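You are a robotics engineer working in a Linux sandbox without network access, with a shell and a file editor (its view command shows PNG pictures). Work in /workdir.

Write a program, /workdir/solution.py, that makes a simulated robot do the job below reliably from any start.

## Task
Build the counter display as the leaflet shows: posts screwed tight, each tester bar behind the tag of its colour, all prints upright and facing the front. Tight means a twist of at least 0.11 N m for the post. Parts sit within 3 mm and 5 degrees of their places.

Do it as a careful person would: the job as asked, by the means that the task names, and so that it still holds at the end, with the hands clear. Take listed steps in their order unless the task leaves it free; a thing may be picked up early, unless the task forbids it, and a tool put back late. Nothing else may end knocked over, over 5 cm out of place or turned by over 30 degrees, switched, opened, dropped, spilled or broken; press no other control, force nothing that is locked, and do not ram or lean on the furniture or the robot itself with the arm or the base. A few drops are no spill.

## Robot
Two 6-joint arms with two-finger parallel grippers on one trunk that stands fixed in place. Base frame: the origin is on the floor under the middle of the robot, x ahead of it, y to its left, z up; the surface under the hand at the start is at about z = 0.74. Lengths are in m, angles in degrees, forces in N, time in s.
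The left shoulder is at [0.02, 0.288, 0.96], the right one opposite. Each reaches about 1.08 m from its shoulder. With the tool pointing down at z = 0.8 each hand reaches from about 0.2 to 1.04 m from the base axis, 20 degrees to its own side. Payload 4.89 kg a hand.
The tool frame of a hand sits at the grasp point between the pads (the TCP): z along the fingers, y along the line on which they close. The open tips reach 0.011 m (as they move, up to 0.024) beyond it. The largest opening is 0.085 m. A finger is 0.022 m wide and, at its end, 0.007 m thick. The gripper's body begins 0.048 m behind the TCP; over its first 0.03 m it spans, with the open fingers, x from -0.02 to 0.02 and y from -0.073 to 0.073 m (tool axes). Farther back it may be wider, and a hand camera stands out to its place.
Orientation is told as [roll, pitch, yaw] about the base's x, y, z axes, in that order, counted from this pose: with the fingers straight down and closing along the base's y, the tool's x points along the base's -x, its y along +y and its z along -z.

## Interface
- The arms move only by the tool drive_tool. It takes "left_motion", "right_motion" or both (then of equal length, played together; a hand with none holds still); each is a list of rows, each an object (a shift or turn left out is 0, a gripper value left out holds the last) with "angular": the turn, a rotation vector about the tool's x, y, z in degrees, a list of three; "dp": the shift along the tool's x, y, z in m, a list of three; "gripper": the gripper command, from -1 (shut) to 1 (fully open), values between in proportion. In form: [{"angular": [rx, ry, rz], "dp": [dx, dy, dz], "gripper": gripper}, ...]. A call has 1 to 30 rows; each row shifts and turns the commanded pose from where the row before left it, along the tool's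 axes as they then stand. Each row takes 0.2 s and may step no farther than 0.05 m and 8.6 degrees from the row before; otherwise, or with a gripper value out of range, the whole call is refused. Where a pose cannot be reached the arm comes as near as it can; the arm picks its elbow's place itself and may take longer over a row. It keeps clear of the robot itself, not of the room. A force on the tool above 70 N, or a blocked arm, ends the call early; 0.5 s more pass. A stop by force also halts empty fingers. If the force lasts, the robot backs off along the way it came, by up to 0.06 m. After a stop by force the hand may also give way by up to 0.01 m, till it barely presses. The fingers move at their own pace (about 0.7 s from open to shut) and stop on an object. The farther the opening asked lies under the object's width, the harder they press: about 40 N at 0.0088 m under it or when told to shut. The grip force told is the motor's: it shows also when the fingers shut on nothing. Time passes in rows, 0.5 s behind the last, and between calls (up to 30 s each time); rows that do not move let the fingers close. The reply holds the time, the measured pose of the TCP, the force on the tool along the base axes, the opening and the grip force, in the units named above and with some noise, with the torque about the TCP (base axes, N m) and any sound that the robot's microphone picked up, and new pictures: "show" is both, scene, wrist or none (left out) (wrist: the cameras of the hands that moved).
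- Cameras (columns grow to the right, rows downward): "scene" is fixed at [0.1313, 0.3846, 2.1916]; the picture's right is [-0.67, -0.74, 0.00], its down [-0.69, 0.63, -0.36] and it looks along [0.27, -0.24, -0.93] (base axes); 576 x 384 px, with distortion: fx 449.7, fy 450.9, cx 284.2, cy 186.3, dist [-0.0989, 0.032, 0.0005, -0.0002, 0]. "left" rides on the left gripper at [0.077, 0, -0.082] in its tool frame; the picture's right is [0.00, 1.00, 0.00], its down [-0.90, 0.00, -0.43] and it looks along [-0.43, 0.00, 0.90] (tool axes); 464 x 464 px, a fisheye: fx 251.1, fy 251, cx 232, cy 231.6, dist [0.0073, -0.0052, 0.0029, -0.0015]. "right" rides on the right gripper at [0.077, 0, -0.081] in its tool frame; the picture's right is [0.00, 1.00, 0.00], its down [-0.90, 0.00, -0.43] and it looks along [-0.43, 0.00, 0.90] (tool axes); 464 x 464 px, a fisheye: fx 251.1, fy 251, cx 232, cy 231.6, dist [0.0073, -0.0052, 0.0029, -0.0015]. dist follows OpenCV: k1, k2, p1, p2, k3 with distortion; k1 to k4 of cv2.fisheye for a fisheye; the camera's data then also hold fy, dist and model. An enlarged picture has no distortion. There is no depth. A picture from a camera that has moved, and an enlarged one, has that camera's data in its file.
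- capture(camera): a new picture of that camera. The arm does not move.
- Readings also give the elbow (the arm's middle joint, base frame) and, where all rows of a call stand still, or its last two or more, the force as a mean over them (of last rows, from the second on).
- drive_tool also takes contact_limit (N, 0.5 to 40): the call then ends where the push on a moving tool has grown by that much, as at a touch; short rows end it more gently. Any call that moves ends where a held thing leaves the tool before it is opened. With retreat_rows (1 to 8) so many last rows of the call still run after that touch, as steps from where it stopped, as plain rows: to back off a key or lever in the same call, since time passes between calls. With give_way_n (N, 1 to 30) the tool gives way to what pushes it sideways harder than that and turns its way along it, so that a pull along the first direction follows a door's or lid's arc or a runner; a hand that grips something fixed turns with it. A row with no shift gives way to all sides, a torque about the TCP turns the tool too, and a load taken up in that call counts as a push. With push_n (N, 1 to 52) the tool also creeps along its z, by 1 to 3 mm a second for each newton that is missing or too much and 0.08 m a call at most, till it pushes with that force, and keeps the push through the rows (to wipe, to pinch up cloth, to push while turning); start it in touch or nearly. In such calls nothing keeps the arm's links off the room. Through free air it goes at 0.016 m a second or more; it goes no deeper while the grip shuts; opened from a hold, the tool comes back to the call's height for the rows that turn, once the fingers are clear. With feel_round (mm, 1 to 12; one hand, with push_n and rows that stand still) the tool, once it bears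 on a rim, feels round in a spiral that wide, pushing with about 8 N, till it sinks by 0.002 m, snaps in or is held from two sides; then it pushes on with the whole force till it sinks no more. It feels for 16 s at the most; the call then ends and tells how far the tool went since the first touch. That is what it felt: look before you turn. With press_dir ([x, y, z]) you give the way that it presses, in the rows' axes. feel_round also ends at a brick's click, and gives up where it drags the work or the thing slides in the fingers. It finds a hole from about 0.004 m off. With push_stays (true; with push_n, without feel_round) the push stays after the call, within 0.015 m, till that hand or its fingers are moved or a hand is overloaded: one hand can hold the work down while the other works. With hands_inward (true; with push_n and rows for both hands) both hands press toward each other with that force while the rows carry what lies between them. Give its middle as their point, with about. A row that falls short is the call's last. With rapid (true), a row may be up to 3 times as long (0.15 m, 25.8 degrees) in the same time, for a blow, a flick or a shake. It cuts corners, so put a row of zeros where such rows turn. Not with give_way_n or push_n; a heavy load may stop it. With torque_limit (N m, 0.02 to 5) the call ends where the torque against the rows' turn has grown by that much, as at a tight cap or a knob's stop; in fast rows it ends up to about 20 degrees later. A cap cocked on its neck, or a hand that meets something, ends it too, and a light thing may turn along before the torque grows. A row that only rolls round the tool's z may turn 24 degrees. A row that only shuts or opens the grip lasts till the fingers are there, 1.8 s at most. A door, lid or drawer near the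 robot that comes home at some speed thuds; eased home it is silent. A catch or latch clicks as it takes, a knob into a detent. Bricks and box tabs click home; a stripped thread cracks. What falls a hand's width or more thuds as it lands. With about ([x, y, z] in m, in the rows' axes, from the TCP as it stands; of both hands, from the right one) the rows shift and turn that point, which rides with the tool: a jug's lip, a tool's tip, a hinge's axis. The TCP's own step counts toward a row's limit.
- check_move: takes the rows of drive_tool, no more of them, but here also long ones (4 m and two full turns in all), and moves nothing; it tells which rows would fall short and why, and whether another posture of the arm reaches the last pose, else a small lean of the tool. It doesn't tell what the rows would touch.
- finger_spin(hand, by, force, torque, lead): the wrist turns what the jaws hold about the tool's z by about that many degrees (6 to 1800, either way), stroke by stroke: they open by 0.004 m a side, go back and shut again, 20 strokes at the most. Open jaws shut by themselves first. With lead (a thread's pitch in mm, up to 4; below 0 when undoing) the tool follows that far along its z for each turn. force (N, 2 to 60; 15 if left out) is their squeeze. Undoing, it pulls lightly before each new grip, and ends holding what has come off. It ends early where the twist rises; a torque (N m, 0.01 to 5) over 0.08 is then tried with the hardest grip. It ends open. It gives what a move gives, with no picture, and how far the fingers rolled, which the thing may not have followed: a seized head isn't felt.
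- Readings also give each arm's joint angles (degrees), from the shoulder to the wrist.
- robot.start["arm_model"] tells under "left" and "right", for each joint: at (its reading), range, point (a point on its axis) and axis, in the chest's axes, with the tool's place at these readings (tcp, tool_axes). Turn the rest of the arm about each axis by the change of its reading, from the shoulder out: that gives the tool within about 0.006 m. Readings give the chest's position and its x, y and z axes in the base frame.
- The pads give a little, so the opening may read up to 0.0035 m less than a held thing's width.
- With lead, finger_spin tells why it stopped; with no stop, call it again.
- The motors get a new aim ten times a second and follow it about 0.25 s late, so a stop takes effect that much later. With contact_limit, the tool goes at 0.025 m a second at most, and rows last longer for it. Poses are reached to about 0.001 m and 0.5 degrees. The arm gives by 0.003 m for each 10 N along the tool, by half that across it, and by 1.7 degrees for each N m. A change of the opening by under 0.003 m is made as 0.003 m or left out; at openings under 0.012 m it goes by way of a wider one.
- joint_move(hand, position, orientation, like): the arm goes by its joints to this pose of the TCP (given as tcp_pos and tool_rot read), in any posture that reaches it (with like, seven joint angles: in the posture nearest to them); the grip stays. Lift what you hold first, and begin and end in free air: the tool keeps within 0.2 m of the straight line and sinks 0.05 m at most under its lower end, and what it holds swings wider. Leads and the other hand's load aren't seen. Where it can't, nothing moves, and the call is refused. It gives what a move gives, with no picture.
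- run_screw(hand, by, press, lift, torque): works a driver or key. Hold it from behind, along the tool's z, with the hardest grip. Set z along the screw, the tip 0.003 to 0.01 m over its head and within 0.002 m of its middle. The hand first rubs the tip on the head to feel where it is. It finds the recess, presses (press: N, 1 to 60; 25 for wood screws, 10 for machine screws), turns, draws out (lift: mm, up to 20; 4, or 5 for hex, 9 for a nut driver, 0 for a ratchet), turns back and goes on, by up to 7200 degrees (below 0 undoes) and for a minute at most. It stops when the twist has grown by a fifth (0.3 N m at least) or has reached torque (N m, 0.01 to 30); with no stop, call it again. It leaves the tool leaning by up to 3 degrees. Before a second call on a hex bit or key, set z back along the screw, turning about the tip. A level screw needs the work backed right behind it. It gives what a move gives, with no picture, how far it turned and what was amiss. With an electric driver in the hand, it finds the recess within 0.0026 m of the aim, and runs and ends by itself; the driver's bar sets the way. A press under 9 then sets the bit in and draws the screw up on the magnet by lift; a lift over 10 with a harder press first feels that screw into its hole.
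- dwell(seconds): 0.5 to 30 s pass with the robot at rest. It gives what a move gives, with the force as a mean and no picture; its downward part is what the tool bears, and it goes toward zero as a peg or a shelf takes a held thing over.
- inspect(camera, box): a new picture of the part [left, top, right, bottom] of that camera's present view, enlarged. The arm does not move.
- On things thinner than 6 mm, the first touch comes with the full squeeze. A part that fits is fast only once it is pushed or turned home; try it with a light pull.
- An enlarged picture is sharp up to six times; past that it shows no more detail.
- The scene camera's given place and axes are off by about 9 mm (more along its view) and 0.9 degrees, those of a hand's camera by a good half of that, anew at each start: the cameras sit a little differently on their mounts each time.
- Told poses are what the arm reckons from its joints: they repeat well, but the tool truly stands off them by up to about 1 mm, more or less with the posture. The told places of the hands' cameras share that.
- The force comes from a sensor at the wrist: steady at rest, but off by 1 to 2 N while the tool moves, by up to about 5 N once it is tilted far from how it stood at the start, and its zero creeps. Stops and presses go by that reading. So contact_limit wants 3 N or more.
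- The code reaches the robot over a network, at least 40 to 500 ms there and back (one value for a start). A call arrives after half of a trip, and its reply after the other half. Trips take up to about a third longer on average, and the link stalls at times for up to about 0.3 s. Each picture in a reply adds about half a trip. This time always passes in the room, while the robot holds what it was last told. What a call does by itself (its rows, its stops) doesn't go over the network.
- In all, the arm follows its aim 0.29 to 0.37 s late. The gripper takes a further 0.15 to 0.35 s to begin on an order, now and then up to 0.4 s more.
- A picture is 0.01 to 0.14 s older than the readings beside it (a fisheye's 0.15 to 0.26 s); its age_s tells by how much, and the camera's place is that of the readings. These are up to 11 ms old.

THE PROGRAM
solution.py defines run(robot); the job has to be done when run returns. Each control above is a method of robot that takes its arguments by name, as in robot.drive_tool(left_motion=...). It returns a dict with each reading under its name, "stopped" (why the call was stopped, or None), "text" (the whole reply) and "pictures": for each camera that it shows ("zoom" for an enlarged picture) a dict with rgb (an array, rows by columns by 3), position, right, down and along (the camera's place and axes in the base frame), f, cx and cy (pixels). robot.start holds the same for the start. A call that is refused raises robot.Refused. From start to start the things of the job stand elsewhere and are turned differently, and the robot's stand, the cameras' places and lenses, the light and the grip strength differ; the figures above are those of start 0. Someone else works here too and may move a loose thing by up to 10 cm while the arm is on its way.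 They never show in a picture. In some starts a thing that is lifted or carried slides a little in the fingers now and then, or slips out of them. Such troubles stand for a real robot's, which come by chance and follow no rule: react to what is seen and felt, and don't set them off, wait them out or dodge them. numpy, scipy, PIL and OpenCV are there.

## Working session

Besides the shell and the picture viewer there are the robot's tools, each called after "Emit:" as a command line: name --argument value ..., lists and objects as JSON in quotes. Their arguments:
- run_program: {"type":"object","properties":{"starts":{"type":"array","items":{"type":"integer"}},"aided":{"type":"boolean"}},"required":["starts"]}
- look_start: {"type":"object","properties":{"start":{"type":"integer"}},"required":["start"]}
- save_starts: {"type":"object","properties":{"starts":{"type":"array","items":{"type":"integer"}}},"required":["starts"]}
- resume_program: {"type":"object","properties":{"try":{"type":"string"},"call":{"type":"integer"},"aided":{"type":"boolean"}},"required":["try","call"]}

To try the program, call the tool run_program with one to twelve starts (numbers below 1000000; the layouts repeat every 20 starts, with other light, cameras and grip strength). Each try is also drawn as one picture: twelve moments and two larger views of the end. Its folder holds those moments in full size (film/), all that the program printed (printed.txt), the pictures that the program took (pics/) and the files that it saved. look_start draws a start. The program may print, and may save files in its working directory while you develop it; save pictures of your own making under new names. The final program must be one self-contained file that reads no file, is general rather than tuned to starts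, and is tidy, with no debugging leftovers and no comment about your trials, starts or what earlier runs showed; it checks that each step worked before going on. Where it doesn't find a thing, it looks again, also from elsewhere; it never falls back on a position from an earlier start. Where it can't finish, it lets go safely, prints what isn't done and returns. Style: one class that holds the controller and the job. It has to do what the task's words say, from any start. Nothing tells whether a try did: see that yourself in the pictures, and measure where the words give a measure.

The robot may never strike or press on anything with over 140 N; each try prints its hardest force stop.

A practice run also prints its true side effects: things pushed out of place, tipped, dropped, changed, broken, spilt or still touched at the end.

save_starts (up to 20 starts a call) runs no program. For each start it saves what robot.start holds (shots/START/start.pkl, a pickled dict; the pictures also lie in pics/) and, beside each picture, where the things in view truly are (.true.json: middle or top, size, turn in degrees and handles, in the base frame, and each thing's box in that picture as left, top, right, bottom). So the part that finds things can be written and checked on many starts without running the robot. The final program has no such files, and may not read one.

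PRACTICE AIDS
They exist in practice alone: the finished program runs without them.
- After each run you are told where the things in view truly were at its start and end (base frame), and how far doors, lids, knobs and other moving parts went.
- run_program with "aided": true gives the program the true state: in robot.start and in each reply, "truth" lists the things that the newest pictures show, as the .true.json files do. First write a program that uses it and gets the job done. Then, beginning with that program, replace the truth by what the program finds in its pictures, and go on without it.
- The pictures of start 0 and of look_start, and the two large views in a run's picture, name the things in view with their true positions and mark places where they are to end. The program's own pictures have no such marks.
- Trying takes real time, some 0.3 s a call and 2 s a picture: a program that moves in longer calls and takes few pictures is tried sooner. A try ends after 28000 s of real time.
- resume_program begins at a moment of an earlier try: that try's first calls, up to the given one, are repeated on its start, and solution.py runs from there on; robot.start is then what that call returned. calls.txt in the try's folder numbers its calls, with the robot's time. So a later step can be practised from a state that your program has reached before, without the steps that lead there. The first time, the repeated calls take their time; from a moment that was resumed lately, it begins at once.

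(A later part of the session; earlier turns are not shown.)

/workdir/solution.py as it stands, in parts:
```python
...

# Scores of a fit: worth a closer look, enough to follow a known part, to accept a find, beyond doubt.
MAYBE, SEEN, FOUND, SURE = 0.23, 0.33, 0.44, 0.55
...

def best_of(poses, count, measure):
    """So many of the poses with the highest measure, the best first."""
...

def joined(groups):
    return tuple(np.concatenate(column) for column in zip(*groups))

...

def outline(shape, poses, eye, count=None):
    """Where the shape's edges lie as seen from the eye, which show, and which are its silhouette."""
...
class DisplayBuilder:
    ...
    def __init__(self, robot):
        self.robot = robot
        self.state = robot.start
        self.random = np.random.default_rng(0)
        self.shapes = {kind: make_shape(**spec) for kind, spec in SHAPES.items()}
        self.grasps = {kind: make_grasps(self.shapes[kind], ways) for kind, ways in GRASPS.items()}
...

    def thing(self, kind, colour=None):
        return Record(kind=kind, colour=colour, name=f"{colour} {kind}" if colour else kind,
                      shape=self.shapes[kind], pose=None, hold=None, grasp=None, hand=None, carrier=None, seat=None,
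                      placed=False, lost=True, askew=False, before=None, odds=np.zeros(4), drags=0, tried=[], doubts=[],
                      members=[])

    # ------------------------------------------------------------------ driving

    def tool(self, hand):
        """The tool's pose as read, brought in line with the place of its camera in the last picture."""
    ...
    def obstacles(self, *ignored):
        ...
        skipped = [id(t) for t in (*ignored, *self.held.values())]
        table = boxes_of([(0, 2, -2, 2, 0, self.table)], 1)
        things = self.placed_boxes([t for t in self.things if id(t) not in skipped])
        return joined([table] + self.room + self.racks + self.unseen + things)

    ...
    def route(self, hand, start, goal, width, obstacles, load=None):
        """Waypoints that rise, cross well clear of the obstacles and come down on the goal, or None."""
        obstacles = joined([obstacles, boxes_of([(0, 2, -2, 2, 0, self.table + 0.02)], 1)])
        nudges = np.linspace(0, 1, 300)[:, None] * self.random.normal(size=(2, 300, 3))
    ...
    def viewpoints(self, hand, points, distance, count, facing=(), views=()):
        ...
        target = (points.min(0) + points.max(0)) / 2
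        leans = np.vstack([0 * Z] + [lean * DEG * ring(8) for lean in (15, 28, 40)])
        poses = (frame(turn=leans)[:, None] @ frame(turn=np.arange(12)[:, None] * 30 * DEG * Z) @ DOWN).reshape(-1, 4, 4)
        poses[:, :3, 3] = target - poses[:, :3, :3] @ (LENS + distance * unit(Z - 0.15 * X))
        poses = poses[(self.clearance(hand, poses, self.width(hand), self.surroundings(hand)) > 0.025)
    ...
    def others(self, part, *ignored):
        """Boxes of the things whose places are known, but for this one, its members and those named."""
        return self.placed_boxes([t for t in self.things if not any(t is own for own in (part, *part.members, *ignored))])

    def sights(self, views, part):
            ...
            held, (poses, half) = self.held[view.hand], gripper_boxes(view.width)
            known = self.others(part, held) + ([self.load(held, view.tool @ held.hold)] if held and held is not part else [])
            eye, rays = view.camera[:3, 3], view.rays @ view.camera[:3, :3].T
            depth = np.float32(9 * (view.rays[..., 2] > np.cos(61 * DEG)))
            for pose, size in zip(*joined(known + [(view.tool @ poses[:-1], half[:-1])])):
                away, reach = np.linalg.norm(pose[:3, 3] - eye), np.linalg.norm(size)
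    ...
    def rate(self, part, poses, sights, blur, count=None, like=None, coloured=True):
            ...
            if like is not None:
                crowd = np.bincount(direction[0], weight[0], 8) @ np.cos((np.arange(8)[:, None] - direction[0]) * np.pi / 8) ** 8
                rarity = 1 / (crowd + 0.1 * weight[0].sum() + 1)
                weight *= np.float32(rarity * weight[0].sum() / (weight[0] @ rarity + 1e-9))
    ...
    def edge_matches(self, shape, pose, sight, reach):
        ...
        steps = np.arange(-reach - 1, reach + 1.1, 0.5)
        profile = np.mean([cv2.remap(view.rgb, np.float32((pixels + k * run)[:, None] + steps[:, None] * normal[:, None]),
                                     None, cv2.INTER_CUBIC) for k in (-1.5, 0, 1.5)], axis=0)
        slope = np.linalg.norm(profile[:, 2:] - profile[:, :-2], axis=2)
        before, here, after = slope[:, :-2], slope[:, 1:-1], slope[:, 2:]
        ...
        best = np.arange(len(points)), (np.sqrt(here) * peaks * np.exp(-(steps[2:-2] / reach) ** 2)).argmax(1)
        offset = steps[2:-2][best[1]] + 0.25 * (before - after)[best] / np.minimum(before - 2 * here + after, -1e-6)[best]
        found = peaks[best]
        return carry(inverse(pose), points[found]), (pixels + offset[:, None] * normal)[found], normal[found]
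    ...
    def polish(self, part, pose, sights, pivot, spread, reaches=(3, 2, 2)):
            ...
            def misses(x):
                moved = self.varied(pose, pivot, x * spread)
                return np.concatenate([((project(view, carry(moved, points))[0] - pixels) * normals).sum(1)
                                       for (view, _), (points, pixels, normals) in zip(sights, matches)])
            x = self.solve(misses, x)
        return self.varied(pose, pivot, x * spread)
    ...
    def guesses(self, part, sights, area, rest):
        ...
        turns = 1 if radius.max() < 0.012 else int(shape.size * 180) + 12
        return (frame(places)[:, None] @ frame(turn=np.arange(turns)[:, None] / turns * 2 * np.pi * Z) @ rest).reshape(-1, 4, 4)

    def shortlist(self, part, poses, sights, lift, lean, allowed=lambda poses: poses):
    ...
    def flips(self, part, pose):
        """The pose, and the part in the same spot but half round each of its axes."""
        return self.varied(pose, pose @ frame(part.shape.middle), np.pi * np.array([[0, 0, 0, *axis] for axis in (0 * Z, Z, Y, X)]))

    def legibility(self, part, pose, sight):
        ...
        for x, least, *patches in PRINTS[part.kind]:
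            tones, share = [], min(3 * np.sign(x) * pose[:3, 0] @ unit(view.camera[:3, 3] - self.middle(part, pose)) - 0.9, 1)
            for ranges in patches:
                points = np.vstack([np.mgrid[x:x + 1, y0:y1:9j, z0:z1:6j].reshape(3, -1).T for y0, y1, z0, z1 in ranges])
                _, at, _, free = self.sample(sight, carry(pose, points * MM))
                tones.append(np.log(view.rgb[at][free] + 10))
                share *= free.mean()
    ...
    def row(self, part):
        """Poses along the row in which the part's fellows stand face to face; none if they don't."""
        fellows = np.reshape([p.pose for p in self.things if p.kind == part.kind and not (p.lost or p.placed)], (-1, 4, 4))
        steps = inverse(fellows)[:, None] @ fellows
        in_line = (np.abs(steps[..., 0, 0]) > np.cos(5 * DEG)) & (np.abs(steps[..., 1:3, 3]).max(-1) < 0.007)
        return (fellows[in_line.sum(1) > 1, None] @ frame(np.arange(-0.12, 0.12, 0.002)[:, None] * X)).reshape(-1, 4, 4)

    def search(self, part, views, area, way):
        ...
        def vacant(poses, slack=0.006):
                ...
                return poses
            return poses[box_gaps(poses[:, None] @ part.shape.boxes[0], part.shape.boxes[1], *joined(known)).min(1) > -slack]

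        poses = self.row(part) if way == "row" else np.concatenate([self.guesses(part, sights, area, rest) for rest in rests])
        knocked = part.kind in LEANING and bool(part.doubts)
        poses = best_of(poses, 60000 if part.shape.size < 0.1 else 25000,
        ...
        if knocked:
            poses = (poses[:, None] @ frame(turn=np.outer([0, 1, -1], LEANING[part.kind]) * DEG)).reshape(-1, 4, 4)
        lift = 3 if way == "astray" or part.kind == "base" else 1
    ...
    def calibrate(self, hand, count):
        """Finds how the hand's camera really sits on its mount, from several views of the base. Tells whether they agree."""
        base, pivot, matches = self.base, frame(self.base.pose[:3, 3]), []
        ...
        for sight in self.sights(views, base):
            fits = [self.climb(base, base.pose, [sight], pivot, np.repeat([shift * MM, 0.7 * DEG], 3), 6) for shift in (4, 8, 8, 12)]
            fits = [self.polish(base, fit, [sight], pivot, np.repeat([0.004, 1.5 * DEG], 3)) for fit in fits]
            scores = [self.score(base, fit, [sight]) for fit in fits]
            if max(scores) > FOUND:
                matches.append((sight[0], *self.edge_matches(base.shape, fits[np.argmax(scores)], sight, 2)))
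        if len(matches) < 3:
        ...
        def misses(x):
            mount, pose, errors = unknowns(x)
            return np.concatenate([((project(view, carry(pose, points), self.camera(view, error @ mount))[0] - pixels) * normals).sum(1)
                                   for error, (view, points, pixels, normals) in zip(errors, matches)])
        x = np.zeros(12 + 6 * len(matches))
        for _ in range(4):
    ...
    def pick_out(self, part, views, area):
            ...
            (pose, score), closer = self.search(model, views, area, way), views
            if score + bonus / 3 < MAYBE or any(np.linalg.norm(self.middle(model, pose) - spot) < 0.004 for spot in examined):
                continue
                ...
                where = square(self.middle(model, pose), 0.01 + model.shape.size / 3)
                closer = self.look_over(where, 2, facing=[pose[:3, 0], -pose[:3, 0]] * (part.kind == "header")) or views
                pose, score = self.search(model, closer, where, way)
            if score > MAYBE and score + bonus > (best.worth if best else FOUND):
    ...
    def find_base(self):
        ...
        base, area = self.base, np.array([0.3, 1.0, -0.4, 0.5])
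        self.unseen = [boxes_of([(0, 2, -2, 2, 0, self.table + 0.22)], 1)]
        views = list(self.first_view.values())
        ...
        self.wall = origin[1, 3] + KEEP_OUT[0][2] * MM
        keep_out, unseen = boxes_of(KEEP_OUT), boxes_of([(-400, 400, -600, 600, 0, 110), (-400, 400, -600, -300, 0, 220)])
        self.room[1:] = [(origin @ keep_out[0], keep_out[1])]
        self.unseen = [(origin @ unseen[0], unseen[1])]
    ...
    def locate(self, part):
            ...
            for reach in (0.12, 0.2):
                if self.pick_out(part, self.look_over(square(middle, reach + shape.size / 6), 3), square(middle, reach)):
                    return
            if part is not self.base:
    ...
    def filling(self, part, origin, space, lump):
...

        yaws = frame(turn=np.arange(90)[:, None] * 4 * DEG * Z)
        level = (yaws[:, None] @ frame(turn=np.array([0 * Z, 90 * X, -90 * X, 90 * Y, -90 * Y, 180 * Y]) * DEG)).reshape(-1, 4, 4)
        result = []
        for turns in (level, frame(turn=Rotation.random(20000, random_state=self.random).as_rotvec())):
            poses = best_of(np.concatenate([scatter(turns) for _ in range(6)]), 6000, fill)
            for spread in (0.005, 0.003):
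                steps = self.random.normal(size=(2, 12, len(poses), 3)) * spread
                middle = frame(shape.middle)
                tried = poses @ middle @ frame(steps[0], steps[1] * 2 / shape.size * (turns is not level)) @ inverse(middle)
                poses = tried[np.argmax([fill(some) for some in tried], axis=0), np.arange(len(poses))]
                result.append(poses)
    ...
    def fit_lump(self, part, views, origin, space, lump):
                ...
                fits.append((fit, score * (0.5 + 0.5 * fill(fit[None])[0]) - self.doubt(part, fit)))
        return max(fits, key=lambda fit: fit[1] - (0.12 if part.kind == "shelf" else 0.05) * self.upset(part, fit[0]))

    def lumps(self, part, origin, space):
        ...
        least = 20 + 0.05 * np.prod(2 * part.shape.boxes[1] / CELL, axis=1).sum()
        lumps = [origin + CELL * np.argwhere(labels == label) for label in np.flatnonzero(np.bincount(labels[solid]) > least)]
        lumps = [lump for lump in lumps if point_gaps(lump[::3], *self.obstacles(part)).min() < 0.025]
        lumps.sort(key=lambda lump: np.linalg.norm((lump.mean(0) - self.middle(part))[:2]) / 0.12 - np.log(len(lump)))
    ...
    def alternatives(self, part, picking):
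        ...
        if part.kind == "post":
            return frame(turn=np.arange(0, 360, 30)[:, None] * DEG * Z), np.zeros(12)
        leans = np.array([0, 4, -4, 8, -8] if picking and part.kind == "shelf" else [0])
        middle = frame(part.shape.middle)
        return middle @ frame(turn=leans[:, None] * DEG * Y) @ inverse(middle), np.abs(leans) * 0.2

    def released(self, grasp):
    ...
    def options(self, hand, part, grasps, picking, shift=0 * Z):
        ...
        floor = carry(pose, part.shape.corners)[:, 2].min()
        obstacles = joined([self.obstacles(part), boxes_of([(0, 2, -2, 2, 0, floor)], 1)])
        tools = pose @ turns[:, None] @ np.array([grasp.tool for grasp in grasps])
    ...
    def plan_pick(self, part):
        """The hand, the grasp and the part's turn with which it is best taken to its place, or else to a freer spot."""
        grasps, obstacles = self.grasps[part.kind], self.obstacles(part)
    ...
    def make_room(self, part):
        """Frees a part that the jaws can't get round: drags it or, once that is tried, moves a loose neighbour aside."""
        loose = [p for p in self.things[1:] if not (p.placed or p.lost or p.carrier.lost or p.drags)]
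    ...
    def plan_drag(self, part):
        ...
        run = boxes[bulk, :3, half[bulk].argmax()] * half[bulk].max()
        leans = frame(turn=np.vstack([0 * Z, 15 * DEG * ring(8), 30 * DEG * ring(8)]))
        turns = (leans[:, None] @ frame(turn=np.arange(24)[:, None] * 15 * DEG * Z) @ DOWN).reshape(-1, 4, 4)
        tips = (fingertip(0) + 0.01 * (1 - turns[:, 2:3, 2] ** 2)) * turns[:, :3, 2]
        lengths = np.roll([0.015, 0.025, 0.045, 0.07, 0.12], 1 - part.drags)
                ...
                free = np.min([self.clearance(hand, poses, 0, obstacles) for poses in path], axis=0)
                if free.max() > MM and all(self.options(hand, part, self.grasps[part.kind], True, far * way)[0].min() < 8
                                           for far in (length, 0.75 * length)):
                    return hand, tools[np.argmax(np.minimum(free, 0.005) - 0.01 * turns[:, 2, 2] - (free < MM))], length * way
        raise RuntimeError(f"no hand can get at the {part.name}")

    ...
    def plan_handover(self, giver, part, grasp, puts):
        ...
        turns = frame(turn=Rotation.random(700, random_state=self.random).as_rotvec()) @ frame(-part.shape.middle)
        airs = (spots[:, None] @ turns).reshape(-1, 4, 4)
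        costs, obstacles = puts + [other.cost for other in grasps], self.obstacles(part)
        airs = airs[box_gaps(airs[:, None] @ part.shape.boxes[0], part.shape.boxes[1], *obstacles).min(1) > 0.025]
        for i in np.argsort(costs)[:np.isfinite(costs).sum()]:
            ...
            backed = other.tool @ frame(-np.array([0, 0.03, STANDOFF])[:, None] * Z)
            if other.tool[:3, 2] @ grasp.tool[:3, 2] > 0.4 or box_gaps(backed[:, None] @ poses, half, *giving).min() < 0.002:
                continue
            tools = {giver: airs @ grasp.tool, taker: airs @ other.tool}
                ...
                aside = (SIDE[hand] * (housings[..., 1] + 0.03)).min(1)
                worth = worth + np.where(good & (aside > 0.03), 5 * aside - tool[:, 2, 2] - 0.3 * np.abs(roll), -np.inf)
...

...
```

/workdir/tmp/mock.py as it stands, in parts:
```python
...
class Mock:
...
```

```bash
cd /workdir; python - <<'E'
import glob,re
n=0
for d in sorted(glob.glob('runs/02[3-9]*')+glob.glob('runs/03[0-7]*')):
    try: L=open(d+'/log.txt').read().splitlines()
    except: continue
    n+=1; tainted=False
    for i,l in enumerate(L):
        if 'DROP' in l or 'left the fingers' in l: break
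        if 'unmoved' in l or ('search' in l and any('==' in x for x in L[:i]) and 'search' not in L[i-1] and 'closer' not in L[i-1] and 'trace' not in L[i-1] and 'unmoved' not in L[i-1]):
            print(d[5:],'|',L[i-1].strip()[:60],'|',l.strip()[:40],'|',L[i+1].strip()[:60])
print(n)
E
```

```text
023_start62 | 886  TROUBLE the left hand was stopped on its way | 898  search shelf 0.58 [604.5 409.5 756. | 898  plan shelf left cost 0.3 width 0.056 along [0. -0. -1.]
023_start62 | 1020  TROUBLE no hand can take the charcoal tag to its place | 1038  search charcoal tag 0.24 [631.1 -3 | 1038  search charcoal tag 0.37 [520. -217.3 747.2] [-70.2 68
023_start62 | 1097  TROUBLE the jaws didn't close on the charcoal tag | 1112  search charcoal tag 0.26 [632.1 -2 | 1134  closer charcoal tag 0.00
023_start67 | 1097  follow charcoal tag 0.20 [-6.4 -0.5 -1.4] [-0.3 0.5 -0 | 1115  search charcoal tag 0.23 [296.2 28 | 1115  search charcoal tag 0.40 [540.2 227.7 748.8] [67.5 70.
023_start67 | 1252  TROUBLE the left hand met something on its way to the  | 1270  search charcoal tag 0.25 [552.2 22 | 1298  closer charcoal tag 0.25 [579.8 216.3 765.2] [0. 0. -8
023_start67 | 1439  TROUBLE the jaws didn't close on the charcoal tag | 1462  search charcoal tag 0.37 [551.8 23 | 1487  closer charcoal tag 0.24 [554.2 258.5 765.7] [0.1 -0. 
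023_start67 | 1541  TROUBLE the left hand met something on its way to the  | 1559  search charcoal tag 0.25 [562.4 22 | 1559  search charcoal tag 0.40 [606.9 230.7 756.9] [67.4 70.
023_start67 | 1695  follow charcoal tag 0.27 [-0. 2.2 -1.4] [0. -0. -0.4]  | 1721  search charcoal tag 0.36 [560.7 21 | 1747  closer charcoal tag 0.27 [552.2 209.4 765.7] [0.2 -0. 
023_start67 | 1798  TROUBLE the left hand met something on its way to the  | 1815  search charcoal tag 0.28 [584.4 23 | 1838  closer charcoal tag 0.26 [560.9 232.1 765.7] [-0.2 0.1
023_start69 | 895  TROUBLE the right hand met something on its way to the  | 910  search charcoal tag 0.34 [443.8 -35 | 933  closer charcoal tag 0.68 [442.4 -376.1 765.] [0.2 0.3 0
023_start70 | 1121  TROUBLE the jaws didn't close on the charcoal tag | 1148  search charcoal tag 0.30 [541.6 -2 | 1174  closer charcoal tag 0.44 [531.1 -228.2 763.2] [-0.1 -0
023_start70 | 1205  TROUBLE no hand can take the charcoal tag to its place | 1227  search charcoal tag 0.00 | 1227  search charcoal tag 0.43 [404.7 -175.4 748.2] [67.1 70
023_start70 | 1265  TROUBLE no hand can take the charcoal tag to its place | 1290  search charcoal tag 0.00 | 1290  search charcoal tag 0.40 [514.1 -169.7 746.4] [-71.1 6
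023_start70 | 1330  TROUBLE no hand can take the charcoal tag to its place | 1353  search charcoal tag 0.00 | 1353  search charcoal tag 0.50 [545.2 -233.7 751.8] [-0.8 90
023_start70 | 1408  follow charcoal tag 0.15 [2.2 -3.1 2.] [0. 0. -0.5] |  | 1425  search charcoal tag 0.36 [541.5 -2 | 1450  closer charcoal tag 0.39 [533.7 -248.3 759.5] [0. -0.1
023_start72 | 939  TROUBLE the left hand was stopped on its way | 952  search shelf 0.69 [708.2 428.3 755. | 952  plan shelf left cost 0.3 width 0.056 along [0. -0. -1.]
023_start73 | 943  TROUBLE the shelf doesn't sit in its place | 967  search shelf 0.00 | 967  search shelf 0.00
023_start74 | 934  TROUBLE the shelf doesn't sit in its place | 950  search shelf 0.00 | 950  search shelf 0.00
023_start74 | 1009  TROUBLE the left hand was stopped on its way | 1026  search shelf 0.00 | 1026  search shelf 0.00
023_start75 | 1071  TROUBLE the jaws didn't close on the charcoal tag | 1094  search charcoal tag 0.26 [429.2 -2 | 1116  closer charcoal tag 0.26 [417.1 -223.1 765.1] [0. -0. 
023_start75 | 1163  TROUBLE the jaws didn't close on the charcoal tag | 1179  search charcoal tag 0.00 | 1179  search charcoal tag 0.39 [416.9 -222.3 748.2] [-70.8 6
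023_start75 | 1253  TROUBLE the left hand met something on its way to the  | 1278  search charcoal tag 0.45 [441. -37 | 1304  closer charcoal tag 0.65 [440.6 -380.1 764.8] [0. -0. 
023_start75 | 1382  TROUBLE the charcoal tag doesn't sit in its place | 1404  search charcoal tag 0.35 [643. 145 | 1425  closer charcoal tag 0.24 [633.7 161.7 762.8] [0. -0.1 
026_start70 | 1365  TROUBLE the oat bar doesn't sit in its place | 1387  search oat bar 0.20 [704.6 -25.1 7 | 1387  search oat bar 0.17 [730.4 -39.7 763.3] [121.8 11.1 -1
026_start70 | 1818  TROUBLE the oat bar is nowhere to be seen | 1843  search oat bar 0.00 | 1843  search oat bar 0.38 [552.8 -160.7 745.8] [-69.7 69. 69
026_start72 | 1183  TROUBLE the oat bar doesn't sit in its place | 1202  search oat bar 0.18 [830.5 -187.4  | 1202  search oat bar 0.34 [693.3 -210.1 748.4] [-67.5 70.4 6
026_start72 | 1628  TROUBLE the oat bar is nowhere to be seen | 1674  search oat bar 0.16 [702.3 -213.2  | 1674  search oat bar 0.39 [714.6 -209.9 750.3] [-69.9 68.9 6
027_start84 | 1255  TROUBLE the right hand met something on its way to the | 1272  search mint tag 0.59 [611. -376.1  | 1272  plan mint tag right cost 0.3 width 0.006 along [0. -0.
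027_start84 | 1673 == header | 1692  search header 0.00 | 1715  search header 0.11 [671.3 165.5 792.8] [6.4 2.6 -117.]
027_start88 | 1025  TROUBLE the oat tag doesn't sit in its place | 1052  search oat tag 0.00 | 1052  search oat tag 0.45 [751.7 -88.8 744.7] [-69.5 69.1 69
027_start88 | 1101  TROUBLE no hand can take the oat tag to its place | 1123  search oat tag 0.28 [726. -161.9 7 | 1148  closer oat tag 0.32 [726.1 -186.7 765.4] [0. 0. 179.9]
027_start88 | 1251  TROUBLE no hand can take the oat tag to its place | 1271  search oat tag 0.30 [724.6 -181.4  | 1296  closer oat tag 0.26 [724.5 -187.2 763.7] [0. -0. -0.5]
027_start88 | 1523  TROUBLE the left hand met something on its way to the  | 1539  search oat tag 0.42 [671.1 310.3 7 | 1564  closer oat tag 0.44 [638.7 329.6 769.3] [0.1 0.1 -91.4
027_start96 | 757  follow base 0.21 [0.1 0.3 0.7] [-0. -0.1 0.1] | err [0. | 783  search base 0.62 [642.3 77.5 755.8] | 818  hold shelf 0.59 [-0.2 0.1 0.3] [-0. 0. 0.] | err [0.7 0
027_start98 | 692  TROUBLE the left hand met something on its way to the s | 706  search shelf 0.75 [574.5 411.4 757. | 706  plan shelf left cost 0.3 width 0.056 along [0. -0. -1.]
027_start98 | 738  TROUBLE the left hand met something on its way to the s | 751  search shelf 0.72 [574.1 411.7 756. | 751  plan shelf left cost 0.4 width 0.056 along [0. -0. -1.]
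027_start98 | 1306  TROUBLE the left hand met something on its way to the  | 1328  search header 0.57 [829.2 -159.1 7 | 1328  plan header left cost 1.4 width 0.006 along [0. -0.26 
030_start121 | 1635  follow base 0.29 [-0.4 -0.4 0.1] [0.1 0. -0.1] | err [ | 1662  search base 0.42 [536.8 122.1 763. | 1686  closer base 0.44 [538.7 125.2 766.7] [0.3 -0.1 0.1]
030_start121 | 2067  TROUBLE the post doesn't sit in its place | 2088  unmoved 335 0.72 | 2121  trace post 0.49 4103 [620.4 239. 866.6] [0. -0.2 -176.
030_start121 | 2166  follow base 0.33 [-0.4 1.8 2.1] [-0.3 -0.1 -0.] | err  | 2192  search base 0.35 [533.6 133.3 762. | 2217  closer base 0.41 [527. 128.6 761.8] [-0. -0.1 0.5]
030_start121 | 2311  TROUBLE the post doesn't sit in its place | 2337  unmoved 334 0.71 | 2370  trace post 0.62 8380 [499.1 220.6 769.7] [40.2 -81.5 -Traceback (most recent call last):
  File "<stdin>", line 10, in <module>
IndexError: list index out of range
```

```bash
cd /workdir/tmp; cat > e5.py <<'E'
from sub import *
T='/workdir/src/e_trace.py'
# --- a_head
sub(A,'''GIRTHS = np.array([0.052, 0.06, 0.068, 0.052, 0.066, 0.06, 0.06, 0.06])
''','')
sub(A,'''DOWN = np.diag([-1.0, 1.0, -1.0, 1.0])
LENS = np.array([0.077, 0.0, -0.082])
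''','''
# The tool pointing down, its camera's place, each arm's first joint and where its hand waits.
DOWN = np.diag([-1.0, 1.0, -1.0, 1.0])
LENS = np.array([0.077, 0.0, -0.082])
''')
sub(A,'''"right": (0.38, -0.45, 1.1)}
''','''"right": (0.38, -0.45, 1.1)}

# Radii of the balls that enclose an arm: three wrist housings, two links between them, the forearm.
GIRTHS = np.array([0.052, 0.06, 0.068, 0.052, 0.066, 0.06, 0.06, 0.06])
''')
sub(A,'''THREAD = 6 * MM
TWIST = 0.17
PECKS = (5, 9, 16)
''','''
# How far a post is screwed down, and with what twist in N m.
THREAD, TWIST = 6 * MM, 0.17

# How many spots are tried for a seat after the first, second and third look at it.
PECKS = (5, 9, 16)
''')
sub(A,'''STANDOFF = 0.07
CELL = 0.004
''','''
# How far before a part the hand stops to look, and the size of the cells in which a fallen part is traced.
STANDOFF, CELL = 0.07, 0.004
''')
sub(A,'''        edges += [(fin + (sx + 2) * sz * z * Z, Z, unit(X + 0.1 * sy * Y), unit(0.1 * sy * Y - X), 0, 1) for z in (6, 9)]
''','''        faces = unit(0.1 * sy * Y + X), unit(0.1 * sy * Y - X)
        edges += [(fin + (sx + 2) * sz * z * Z, Z, *faces, 0, 1) for z in (6, 9)]
''')
sub(A,'''        corners, legible = np.array([(x, y, z) for y, z in zip(course[::2], course[1::2])]), unit(np.sign(x) * X - 0.4 * Z)
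''','''        corners = np.array([(x, y, z) for y, z in zip(course[::2], course[1::2])])
        legible = unit(np.sign(x) * X - 0.4 * Z)
''')
sub(A,'''for out in ring(8)]

    return packed''','''for out in ring(8)]
    return packed''')
sub(A,'''facing=np.float32(facing), colour=colour, boxes=boxes_of(limits), corners=corners,
                  middle=(corners.min(0) + corners.max(0)) / 2, size=np.linalg.norm(np.ptp(corners, axis=0)),
                  edges=edges, skin=skin, limits=limits)''','''facing=np.float32(facing), colour=colour, boxes=boxes_of(limits),
                  corners=corners, middle=(corners.min(0) + corners.max(0)) / 2, size=norm(np.ptp(corners, axis=0)),
                  edges=edges, skin=skin, limits=limits)''')
# --- b_motion
sub(B,'''        """For tool poses: which the arm reaches, its last joint's angle, and balls of GIRTHS round wrist and forearm."""''',
'''        """For tool poses: which the arm reaches, its last joint's angle, and the middles of the balls of GIRTHS."""''')
sub(B,'''        """Takes the hand, with what it holds, round all known obstacles to the first of these poses with a free way."""''',
'''        """Takes the hand, with what it holds, round all known obstacles to the first pose with a free way."""''') if 0 else 0
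E
sed -n '100p;189p' ../src/b_motion.py; sed -n '50p;64p' ../src/c_vision.py
```

```text
        """For tool poses: which the arm reaches, its last joint's angle, and balls of GIRTHS round wrist and forearm."""
                if all(self.clearance(hand, some, width, obstacles, load).min() > margin for some in (poses[::5], poses)):
            pixels = project(first, points, self.tool(hand) @ inverse(first.tool) @ self.camera(first, self.mount[hand]))[0]
        poses = (frame(turn=leans)[:, None] @ frame(turn=np.arange(12)[:, None] * 30 * DEG * Z) @ DOWN).reshape(-1, 4, 4)
```

```bash
cd /workdir/tmp; cat >> e5.py <<'E'
sub(A,'''def best_of(poses''','''def yaws(count):
    """So many even turns round z."""
    return frame(turn=np.arange(count)[:, None] * 2 * np.pi / count * Z)


def combined(first, second):
    """Each of the first poses times each of the second."""
    return (first[:, None] @ second).reshape(-1, 4, 4)


def downward(count, *leans):
    """Tool poses, turned so many ways, that point straight down or lean all round by these degrees."""
    return combined(frame(turn=np.vstack([0 * Z] + [lean * DEG * ring(8) for lean in leans])), yaws(count) @ DOWN)


def best_of(poses''')
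sub(A,'''def joined(groups):
''','''def below(height):
    """A box that fills the room before the robot up to this height."""
    return boxes_of([(0, 2, -2, 2, 0, height)], 1)


def joined(groups):
    """One set of boxes out of several."""
''')
sub(B,'''        table = boxes_of([(0, 2, -2, 2, 0, self.table)], 1)
''','')
sub(B,'''joined([table] + self.room''','''joined([below(self.table)] + self.room''')
sub(B,'''boxes_of([(0, 2, -2, 2, 0, self.table + 0.02)], 1)''','''below(self.table + 0.02)''')
sub(E_,'''boxes_of([(0, 2, -2, 2, 0, self.table + 0.22)], 1)''','''below(self.table + 0.22)''')
sub(F,'''boxes_of([(0, 2, -2, 2, 0, floor)], 1)''','''below(floor)''')
sub(B,'''                if all(self.clearance(hand, some, width, obstacles, load).min() > margin for some in (poses[::5], poses)):
''','''                if all(self.clearance(hand, poses[::step], width, obstacles, load).min() > margin for step in (5, 1)):
''')
sub(C,'''            pixels = project(first, points, self.tool(hand) @ inverse(first.tool) @ self.camera(first, self.mount[hand]))[0]
''','''            camera = self.tool(hand) @ inverse(first.tool) @ self.camera(first, self.mount[hand])
            pixels = project(first, points, camera)[0]
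''')
sub(C,'''        leans = np.vstack([0 * Z] + [lean * DEG * ring(8) for lean in (15, 28, 40)])
        poses = (frame(turn=leans)[:, None] @ frame(turn=np.arange(12)[:, None] * 30 * DEG * Z) @ DOWN).reshape(-1, 4, 4)
''','''        poses = downward(12, 15, 28, 40)
''')
# --- d_fit
sub(D,'''        return self.placed_boxes([t for t in self.things if not any(t is own for own in (part, *part.members, *ignored))])
''','''        skipped = [id(thing) for thing in (part, *part.members, *ignored)]
        return self.placed_boxes([thing for thing in self.things if id(thing) not in skipped])
''')
sub(D,'''            known = self.others(part, held) + ([self.load(held, view.tool @ held.hold)] if held and held is not part else [])
''','''            known = self.others(part, held)
            if held and held is not part:
                known.append(self.load(held, view.tool @ held.hold))
''')
sub(D,'''                crowd = np.bincount(direction[0], weight[0], 8) @ np.cos((np.arange(8)[:, None] - direction[0]) * np.pi / 8) ** 8
''','''                alike = np.cos((np.arange(8)[:, None] - direction[0]) * np.pi / 8) ** 8
                crowd = np.bincount(direction[0], weight[0], 8) @ alike
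''')
sub(D,'''        profile = np.mean([cv2.remap(view.rgb, np.float32((pixels + k * run)[:, None] + steps[:, None] * normal[:, None]),
                                     None, cv2.INTER_CUBIC) for k in (-1.5, 0, 1.5)], axis=0)
''','''        lines = [np.float32((pixels + k * run)[:, None] + steps[:, None] * normal[:, None]) for k in (-1.5, 0, 1.5)]
        profile = np.mean([cv2.remap(view.rgb, line, None, cv2.INTER_CUBIC) for line in lines], axis=0)
''')
sub(D,'''        offset = steps[2:-2][best[1]] + 0.25 * (before - after)[best] / np.minimum(before - 2 * here + after, -1e-6)[best]
''','''        bend = np.minimum(before - 2 * here + after, -1e-6)
        offset = steps[2:-2][best[1]] + 0.25 * (before - after)[best] / bend[best]
''')
sub(D,'''        return (frame(places)[:, None] @ frame(turn=np.arange(turns)[:, None] / turns * 2 * np.pi * Z) @ rest).reshape(-1, 4, 4)
''','''        return combined(frame(places), yaws(turns) @ rest)
''')
sub(D,'''        return self.varied(pose, pose @ frame(part.shape.middle), np.pi * np.array([[0, 0, 0, *axis] for axis in (0 * Z, Z, Y, X)]))
''','''        middle = frame(part.shape.middle)
        return pose @ middle @ frame(turn=np.pi * np.array([0 * Z, Z, Y, X])) @ inverse(middle)
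''')
sub(D,'''            tones, share = [], min(3 * np.sign(x) * pose[:3, 0] @ unit(view.camera[:3, 3] - self.middle(part, pose)) - 0.9, 1)
            for ranges in patches:
                points = np.vstack([np.mgrid[x:x + 1, y0:y1:9j, z0:z1:6j].reshape(3, -1).T for y0, y1, z0, z1 in ranges])
                _, at, _, free = self.sample(sight, carry(pose, points * MM))
''','''            squarely = np.sign(x) * pose[:3, 0] @ unit(view.camera[:3, 3] - self.middle(part, pose))
            tones, share = [], min(3 * squarely - 0.9, 1)
            for ranges in patches:
                grids = [np.mgrid[x:x + 1, y0:y1:9j, z0:z1:6j].reshape(3, -1).T for y0, y1, z0, z1 in ranges]
                _, at, _, free = self.sample(sight, carry(pose, np.vstack(grids) * MM))
''')
sub(D,'''        fellows = np.reshape([p.pose for p in self.things if p.kind == part.kind and not (p.lost or p.placed)], (-1, 4, 4))
''','''        loose = [thing for thing in self.things if thing.kind == part.kind and not (thing.lost or thing.placed)]
        fellows = np.reshape([thing.pose for thing in loose], (-1, 4, 4))
''')
sub(D,'''        return (fellows[in_line.sum(1) > 1, None] @ frame(np.arange(-0.12, 0.12, 0.002)[:, None] * X)).reshape(-1, 4, 4)
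''','''        return combined(fellows[in_line.sum(1) > 1], frame(np.arange(-0.12, 0.12, 0.002)[:, None] * X))
''')
sub(D,'''            return poses[box_gaps(poses[:, None] @ part.shape.boxes[0], part.shape.boxes[1], *joined(known)).min(1) > -slack]

        poses = self.row(part) if way == "row" else np.concatenate([self.guesses(part, sights, area, rest) for rest in rests])
''','''            return poses[box_gaps(*self.load(part, poses[:, None]), *joined(known)).min(1) > -slack]

        if way == "row":
            poses = self.row(part)
        else:
            poses = np.concatenate([self.guesses(part, sights, area, rest) for rest in rests])
''')
sub(D,'''(poses[:, None] @ frame(turn=np.outer([0, 1, -1], LEANING[part.kind]) * DEG)).reshape(-1, 4, 4)''','''combined(poses, frame(turn=np.outer([0, 1, -1], LEANING[part.kind]) * DEG))''')
sub(D,'''        """Finds how the hand's camera really sits on its mount, from several views of the base. Tells whether they agree."""''',
'''        """Finds how the hand's camera really sits, from several views of the base. Tells whether they agree."""''')
sub(D,'''            fits = [self.climb(base, base.pose, [sight], pivot, np.repeat([shift * MM, 0.7 * DEG], 3), 6) for shift in (4, 8, 8, 12)]
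''','''            spreads = [np.repeat([shift * MM, 0.7 * DEG], 3) for shift in (4, 8, 8, 12)]
            fits = [self.climb(base, base.pose, [sight], pivot, spread, 6) for spread in spreads]
''')
sub(D,'''            return np.concatenate([((project(view, carry(pose, points), self.camera(view, error @ mount))[0] - pixels) * normals).sum(1)
                                   for error, (view, points, pixels, normals) in zip(errors, matches)])
        x = np.zeros(12''','''            return np.concatenate([edge_misses(view, pose, *match, self.camera(view, error @ mount))
                                   for error, (view, match) in zip(errors, matches)])

        x = np.zeros(12''')
sub(D,'''matches.append((sight[0], *self.edge_matches(base.shape, fits[np.argmax(scores)], sight, 2)))''','''matches.append((sight[0], self.edge_matches(base.shape, fits[np.argmax(scores)], sight, 2)))''')
sub(D,'''                return np.concatenate([((project(view, carry(moved, points))[0] - pixels) * normals).sum(1)
                                       for (view, _), (points, pixels, normals) in zip(sights, matches)])
''','''                return np.concatenate([edge_misses(view, moved, *match) for (view, _), match in zip(sights, matches)])

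''')
sub(A,'''def outline(shape''','''def edge_misses(view, pose, points, pixels, normals, camera=None):
    """How many pixels the points of a shape at this pose lie beside the edges that they were matched with."""
    return dot(project(view, carry(pose, points), camera)[0] - pixels, normals)


def outline(shape''')
# --- e_find
sub(E_,'''            if score + bonus / 3 < MAYBE or any(np.linalg.norm(self.middle(model, pose) - spot) < 0.004 for spot in examined):''',
'''            if score + bonus / 3 < MAYBE or any(norm(self.middle(model, pose) - spot) < 0.004 for spot in examined):''')
sub(E_,'''                closer = self.look_over(where, 2, facing=[pose[:3, 0], -pose[:3, 0]] * (part.kind == "header")) or views
''','''                faces = [pose[:3, 0], -pose[:3, 0]] if part.kind == "header" else []
                closer = self.look_over(where, 2, facing=faces) or views
''')
sub(E_,'''        keep_out, unseen = boxes_of(KEEP_OUT), boxes_of([(-400, 400, -600, 600, 0, 110), (-400, 400, -600, -300, 0, 220)])
''','''        keep_out, unseen = boxes_of(KEEP_OUT), boxes_of(UNSEEN)
''')
sub(A,'''# Scores of a fit:''','''# Spaces that the hands also keep out of until the parts in them have been found.
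UNSEEN = [(-400, 400, -600, 600, 0, 110), (-400, 400, -600, -300, 0, 220)]

# Scores of a fit:''')
sub(E_,'''                if self.pick_out(part, self.look_over(square(middle, reach + shape.size / 6), 3), square(middle, reach)):
''','''                views = self.look_over(square(middle, reach + shape.size / 6), 3)
                if self.pick_out(part, views, square(middle, reach)):
''')
# --- e_trace
sub(T,'''        yaws = frame(turn=np.arange(90)[:, None] * 4 * DEG * Z)
        level = (yaws[:, None] @ frame(turn=np.array([0 * Z, 90 * X, -90 * X, 90 * Y, -90 * Y, 180 * Y]) * DEG)).reshape(-1, 4, 4)
        result = []
''','''        level = combined(yaws(90), frame(turn=np.array([0 * Z, 90 * X, -90 * X, 90 * Y, -90 * Y, 180 * Y]) * DEG))
        middle, result = frame(shape.middle), []
''')
sub(T,'''                steps = self.random.normal(size=(2, 12, len(poses), 3)) * spread
                middle = frame(shape.middle)
                tried = poses @ middle @ frame(steps[0], steps[1] * 2 / shape.size * (turns is not level)) @ inverse(middle)
''','''                shifts, twists = self.random.normal(size=(2, 12, len(poses), 3)) * spread
                twists *= 0 if turns is level else 2 / shape.size
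                tried = poses @ middle @ frame(shifts, twists) @ inverse(middle)
''')
sub(T,'''        lumps = [origin + CELL * np.argwhere(labels == label) for label in np.flatnonzero(np.bincount(labels[solid]) > least)]
''','''        large = np.flatnonzero(np.bincount(labels[solid]) > least)
        lumps = [origin + CELL * np.argwhere(labels == label) for label in large]
''')
sub(T,'''        return max(fits, key=lambda fit: fit[1] - (0.12 if part.kind == "shelf" else 0.05) * self.upset(part, fit[0]))
''','''        inertia = 0.12 if part.kind == "shelf" else 0.05
        return max(fits, key=lambda fit: fit[1] - inertia * self.upset(part, fit[0]), default=(None, 0))
''')
# --- f_grasp
sub(F,'''return frame(turn=np.arange(0, 360, 30)[:, None] * DEG * Z), np.zeros(12)''','''return yaws(12), np.zeros(12)''')
sub(F,'''        """The hand, the grasp and the part's turn with which it is best taken to its place, or else to a freer spot."""''',
'''        """The hand, grasp and turn with which the part is best taken to its place, or else to a freer spot."""''')
sub(F,'''        """Frees a part that the jaws can't get round: drags it or, once that is tried, moves a loose neighbour aside."""''',
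'''        """Frees a part that the jaws can't get round: drags it or, after that, moves a loose neighbour aside."""''')
sub(F,'''        leans = frame(turn=np.vstack([0 * Z, 15 * DEG * ring(8), 30 * DEG * ring(8)]))
        turns = (leans[:, None] @ frame(turn=np.arange(24)[:, None] * 15 * DEG * Z) @ DOWN).reshape(-1, 4, 4)
''','''        turns = downward(24, 15, 30)
''')
sub(F,'''                if free.max() > MM and all(self.options(hand, part, self.grasps[part.kind], True, far * way)[0].min() < 8
                                           for far in (length, 0.75 * length)):
                    return hand, tools[np.argmax(np.minimum(free, 0.005) - 0.01 * turns[:, 2, 2] - (free < MM))], length * way
''','''                if free.max() > MM and all(self.options(hand, part, grasps, True, far * way)[0].min() < 8
                                           for far in (length, 0.75 * length)):
                    worth = np.minimum(free, 0.005) - 0.01 * turns[:, 2, 2] - (free < MM)
                    return hand, tools[worth.argmax()], length * way
''')
sub(F,'''        turns = downward(24, 15, 30)
''','''        turns, grasps = downward(24, 15, 30), self.grasps[part.kind]
''')
sub(F,'''        airs = (spots[:, None] @ turns).reshape(-1, 4, 4)
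''','''        airs = combined(spots, turns)
''')
sub(F,'''airs[box_gaps(airs[:, None] @ part.shape.boxes[0], part.shape.boxes[1], *obstacles).min(1) > 0.025]''','''airs[box_gaps(*self.load(part, airs[:, None]), *obstacles).min(1) > 0.025]''')
sub(F,'''            if other.tool[:3, 2] @ grasp.tool[:3, 2] > 0.4 or box_gaps(backed[:, None] @ poses, half, *giving).min() < 0.002:
''','''            side_by_side = other.tool[:3, 2] @ grasp.tool[:3, 2] > 0.4
            if side_by_side or box_gaps(backed[:, None] @ poses, half, *giving).min() < 0.002:
''')
sub(F,'''                worth = worth + np.where(good & (aside > 0.03), 5 * aside - tool[:, 2, 2] - 0.3 * np.abs(roll), -np.inf)
''','''                ease = 5 * aside - tool[:, 2, 2] - 0.3 * np.abs(roll)
                worth = worth + np.where(good & (aside > 0.03), ease, -np.inf)
''')
sub(F,'''(self.rests(part, True)[:, None] @ self.alternatives(part, False)[0]).reshape(-1, 4, 4)''','''combined(self.rests(part, True), self.alternatives(part, False)[0])''')
sub(F,'''        for rest, yaw in itertools.product(lying, np.arange(4) * np.pi / 2):''','''        for rest, yaw in itertools.product(lying, yaws(4)):''')
sub(F,'''spots @ frame(turn=yaw * Z) @ inverse''','''spots @ yaw @ inverse''')
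sub(F,'''        rests = combined(self.rests(part, True), self.alternatives(part, False)[0])
''','''        rests = combined(frame(turn=np.array([0 * Z] + LYING[part.kind]) * DEG), self.alternatives(part, False)[0])
''')
# --- g_job
sub(G,'''            views = self.close_views(hand, carry(np.array([part.pose, self.place(part)]), part.shape.corners).reshape(-1, 3))
''','''            corners = np.vstack([carry(pose, part.shape.corners) for pose in (part.pose, self.place(part))])
            views = self.close_views(hand, corners)
''')
sub(G,'''                return self.place(part) @ turn @ inverse(part.hold) if in_hand or self.firm(hand, part.grasp) else None
''','''                trusted = in_hand or self.firm(hand, part.grasp)
                return self.place(part) @ turn @ inverse(part.hold) if trusted else None
''')
sub(G,'''        """Pictures from the side that show the part, let go of, at its place or so far above it; none if it isn't there."""''',
'''        """Side views that show the part, let go of, at its place or so far above it; none if it isn't there."""''')
sub(G,'''        facing, distance, views, verdicts = [Y, -Y] if part.kind == "cheek" else [X], 0.19 + 0.3 * part.shape.size, [], []
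''','''        facing, distance = [Y, -Y] if part.kind == "cheek" else [X], 0.19 + 0.3 * part.shape.size
        views, verdicts = [], []
''')
sub(G,'''        if self.base.lost or any(self.apart(p, p.pose, self.place(p)) > 0.006 for p in self.built.members if p.kind == "shelf" and p.placed):
''','''        shelves = [thing for thing in self.built.members if thing.kind == "shelf" and thing.placed]
        if self.base.lost or any(self.apart(shelf, shelf.pose, self.place(shelf)) > 0.006 for shelf in shelves):
''')
sub(G,'''except (RuntimeError, self.robot.Refused) as trouble:''','''except self.failures as trouble:''',3)
sub(G,'''except self.failures as trouble:
                self.log("  TROUBLE", trouble)  #DEV''','''except self.failures:
                trouble = __import__("sys").exception(); self.log("  TROUBLE", trouble, *([] if isinstance(trouble, RuntimeError) else ["!!", __import__("traceback").format_exc()]))  #DEV''')
sub(B,'''        self.state = robot.start
''','''        self.state = robot.start
        self.failures = (RuntimeError, ValueError, robot.Refused)
''')
sub(G,'''    def build(self):
''','''    def build(self):
        """The whole job, in the leaflet's order."""
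''')
sub(B,'''    def thing(self, kind, colour=None):
''','''    def thing(self, kind, colour=None):
        """What is known of one thing.

        pose is where it is, hold where it sits in the tool and seat where it belongs on its carrier.
        lost: its pose isn't to be trusted. askew: it may lie any way. before: overviews taken before
        it was touched. odds: the evidence for each of its flips. tried, drags and doubts: the grasps,
        drags and poses tried so far. members: the things that count as one with it.
        """
''')
E
python e5.py; sed -i 's/^class Mock:/class Mock:\n    Refused=KeyError/' mock.py; sed -i 's/NS(start=st)/NS(start=st,Refused=KeyError)/' dev.py; cd ..; python tmp/make.py final; awk 'length>120{print FILENAME":"FNR": "$0}' solution.py; cd tmp; timeout 250 python -u t82.py "range(0,20,2)" > o2.txt; cat o2.txt | cut -c1-120; timeout 300 python -u t84.py
```

```text
1872 lines
0 ok 14s 1334 l0.0 l0.0 r0.1 r0.0 l0.0 l0.6 r0.3 r0.3 r0.3 r0.3 l0.5 l0.5 l0.0 r0.0 r0.0
2 ok 12s 1209 l0.0 l0.1 r0.3 r0.0 l0.0 l0.0 r0.3 r0.3 r0.4 r0.3 r0.6 r0.6 r0.2 r0.2 r0.7
4 ok 12s 1213 l0.0 l0.0 r0.0 r0.0 l0.0 l0.0 r0.8 r0.4 r0.4 r0.4 r0.6 r0.6 r0.1 r0.1 r0.0
6 ok 14s 1266 l0.0 l0.0 r0.3 r-0.0 l0.0 l0.0 r0.1 r0.1 r0.1 r0.1 l0.4 l0.4 l0.0 l0.0 r0.1
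8 ok 12s 1399 l0.0 l0.0 r0.6 r0.0 l0.0 l0.0 r0.2 r0.2 r0.2 r0.2 l0.4 r0.5 l0.0 l0.0 r10.6 HANDOVER
10 ok 11s 1229 l0.0 l0.0 r0.1 r0.0 l0.0 l0.0 r0.2 r0.3 r0.3 r0.3 r0.5 r0.5 r0.0 r0.0 r0.1
12 ok 11s 1215 l0.0 l0.3 r0.4 r0.0 l0.0 l0.9 r0.3 r0.3 r0.3 r0.3 r0.6 r0.6 r0.3 r0.1 r1.7
14 ok 16s 1278 l0.0 l0.0 r0.7 r0.0 l0.0 l0.0 r0.1 r0.0 l0.1 l0.1 r0.4 l0.4 l0.0 l0.0 l0.6
16 ok 14s 1280 l0.0 l0.0 r0.4 r0.0 l0.5 l1.5 r0.2 r0.1 r0.1 r0.2 l0.4 r0.4 l0.0 l0.0 r0.5
18 ok 12s 1206 l0.0 l0.0 r0.4 r0.0 l0.0 l0.0 r0.1 r0.1 r0.1 r0.1 l0.4 l0.4 l0.0 l0.0 l1.4
037_start220 530 [array([570., 166., 797.]), array([555., 227., 765.])]
   stand 0.26 [563.2 175.7 812.2] [-0.   0.  -1.6] 4s
   astray 0.00  5s
037_start220 557 [array([570., 166., 797.]), array([555., 227., 765.])]
   stand 0.29 [559.1 176.6 811.1] [-0.   0.  -2.3] 6s
   astray 0.21 [400.2 373.4 807.4] [ -0.1  -0.1 -91.8] 7s
037_start231 1945.5 [array([563.,  93., 794.]), array([564., -36., 794.]), array([638.,  93., 854.]), array([ 618., -221.,  775.])]
   stand 0.63 [ 617.2 -221.   777.4] [-0.  0.  3.] 5s
   astray 0.63 [ 617.2 -221.   777.4] [  -0.3   -0.  -176.6] 6s
037_start231 1961 [array([563.,  93., 794.]), array([564., -36., 794.]), array([638.,  93., 854.]), array([ 618., -221.,  775.])]
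   stand 0.59 [ 616.7 -220.3  776.5] [  -0.1   -0.3 -178.1] 2s
   astray 0.58 [ 616.6 -220.3  776.8] [   0.1   -0.1 -177.6] 2s
037_start231 2066 [array([563.,  93., 794.]), array([564., -36., 794.]), array([638.,  93., 854.]), array([ 618., -221.,  775.])]
   stand 0.63 [ 616.7 -220.2  776.2] [  -0.    -0.  -178.4] 2s
   astray 0.63 [ 616.8 -220.2  776.2] [   0.    -0.1 -178. ] 2s
[(3998, array([531.44, -58.58, 743.47]), array([619.44, 241.42, 939.47]))]
0.46 [582.3  85.6 801.3] [  -1.2 -178.8    0.1]
0.45 [582.4  85.5 801.1] [  1.2 180.   -0.1]
0.45 [582.3  85.6 801.2] [  -1.2 -178.8    0.2]
```

```bash
cd /workdir; ls; ls src; wc -l solution.py; grep -nE "DEV|Spy|log\(|keep\(|sabotage|DROP" solution.py | head
```

```text
pics
runs
shots
solution.py
src
start0
tmp
a_head.py
b_motion.py
c_vision.py
collect.py
d_fit.py
e_find.py
e_trace.py
f_grasp.py
g_job.py
y_tail.py
z_dev.py
1872 solution.py
705:        tone = np.log(view.rgb + 25)
716:        red, green, blue = np.log(cv2.GaussianBlur(rgb, (0, 0), 1.2) + 4).transpose(2, 0, 1)
1007:                tones.append(np.log(view.rgb[at][free] + 10))
1372:        lumps.sort(key=lambda lump: np.linalg.norm((lump.mean(0) - self.middle(part))[:2]) / 0.12 - np.log(len(lump)))
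```

```bash
cd /workdir; cp -r src tmp/src_039; python tmp/make.py; wc -l solution.py; grep -n "^DROP" src/z_dev.py
```

```text
1994 lines
1994 solution.py
```

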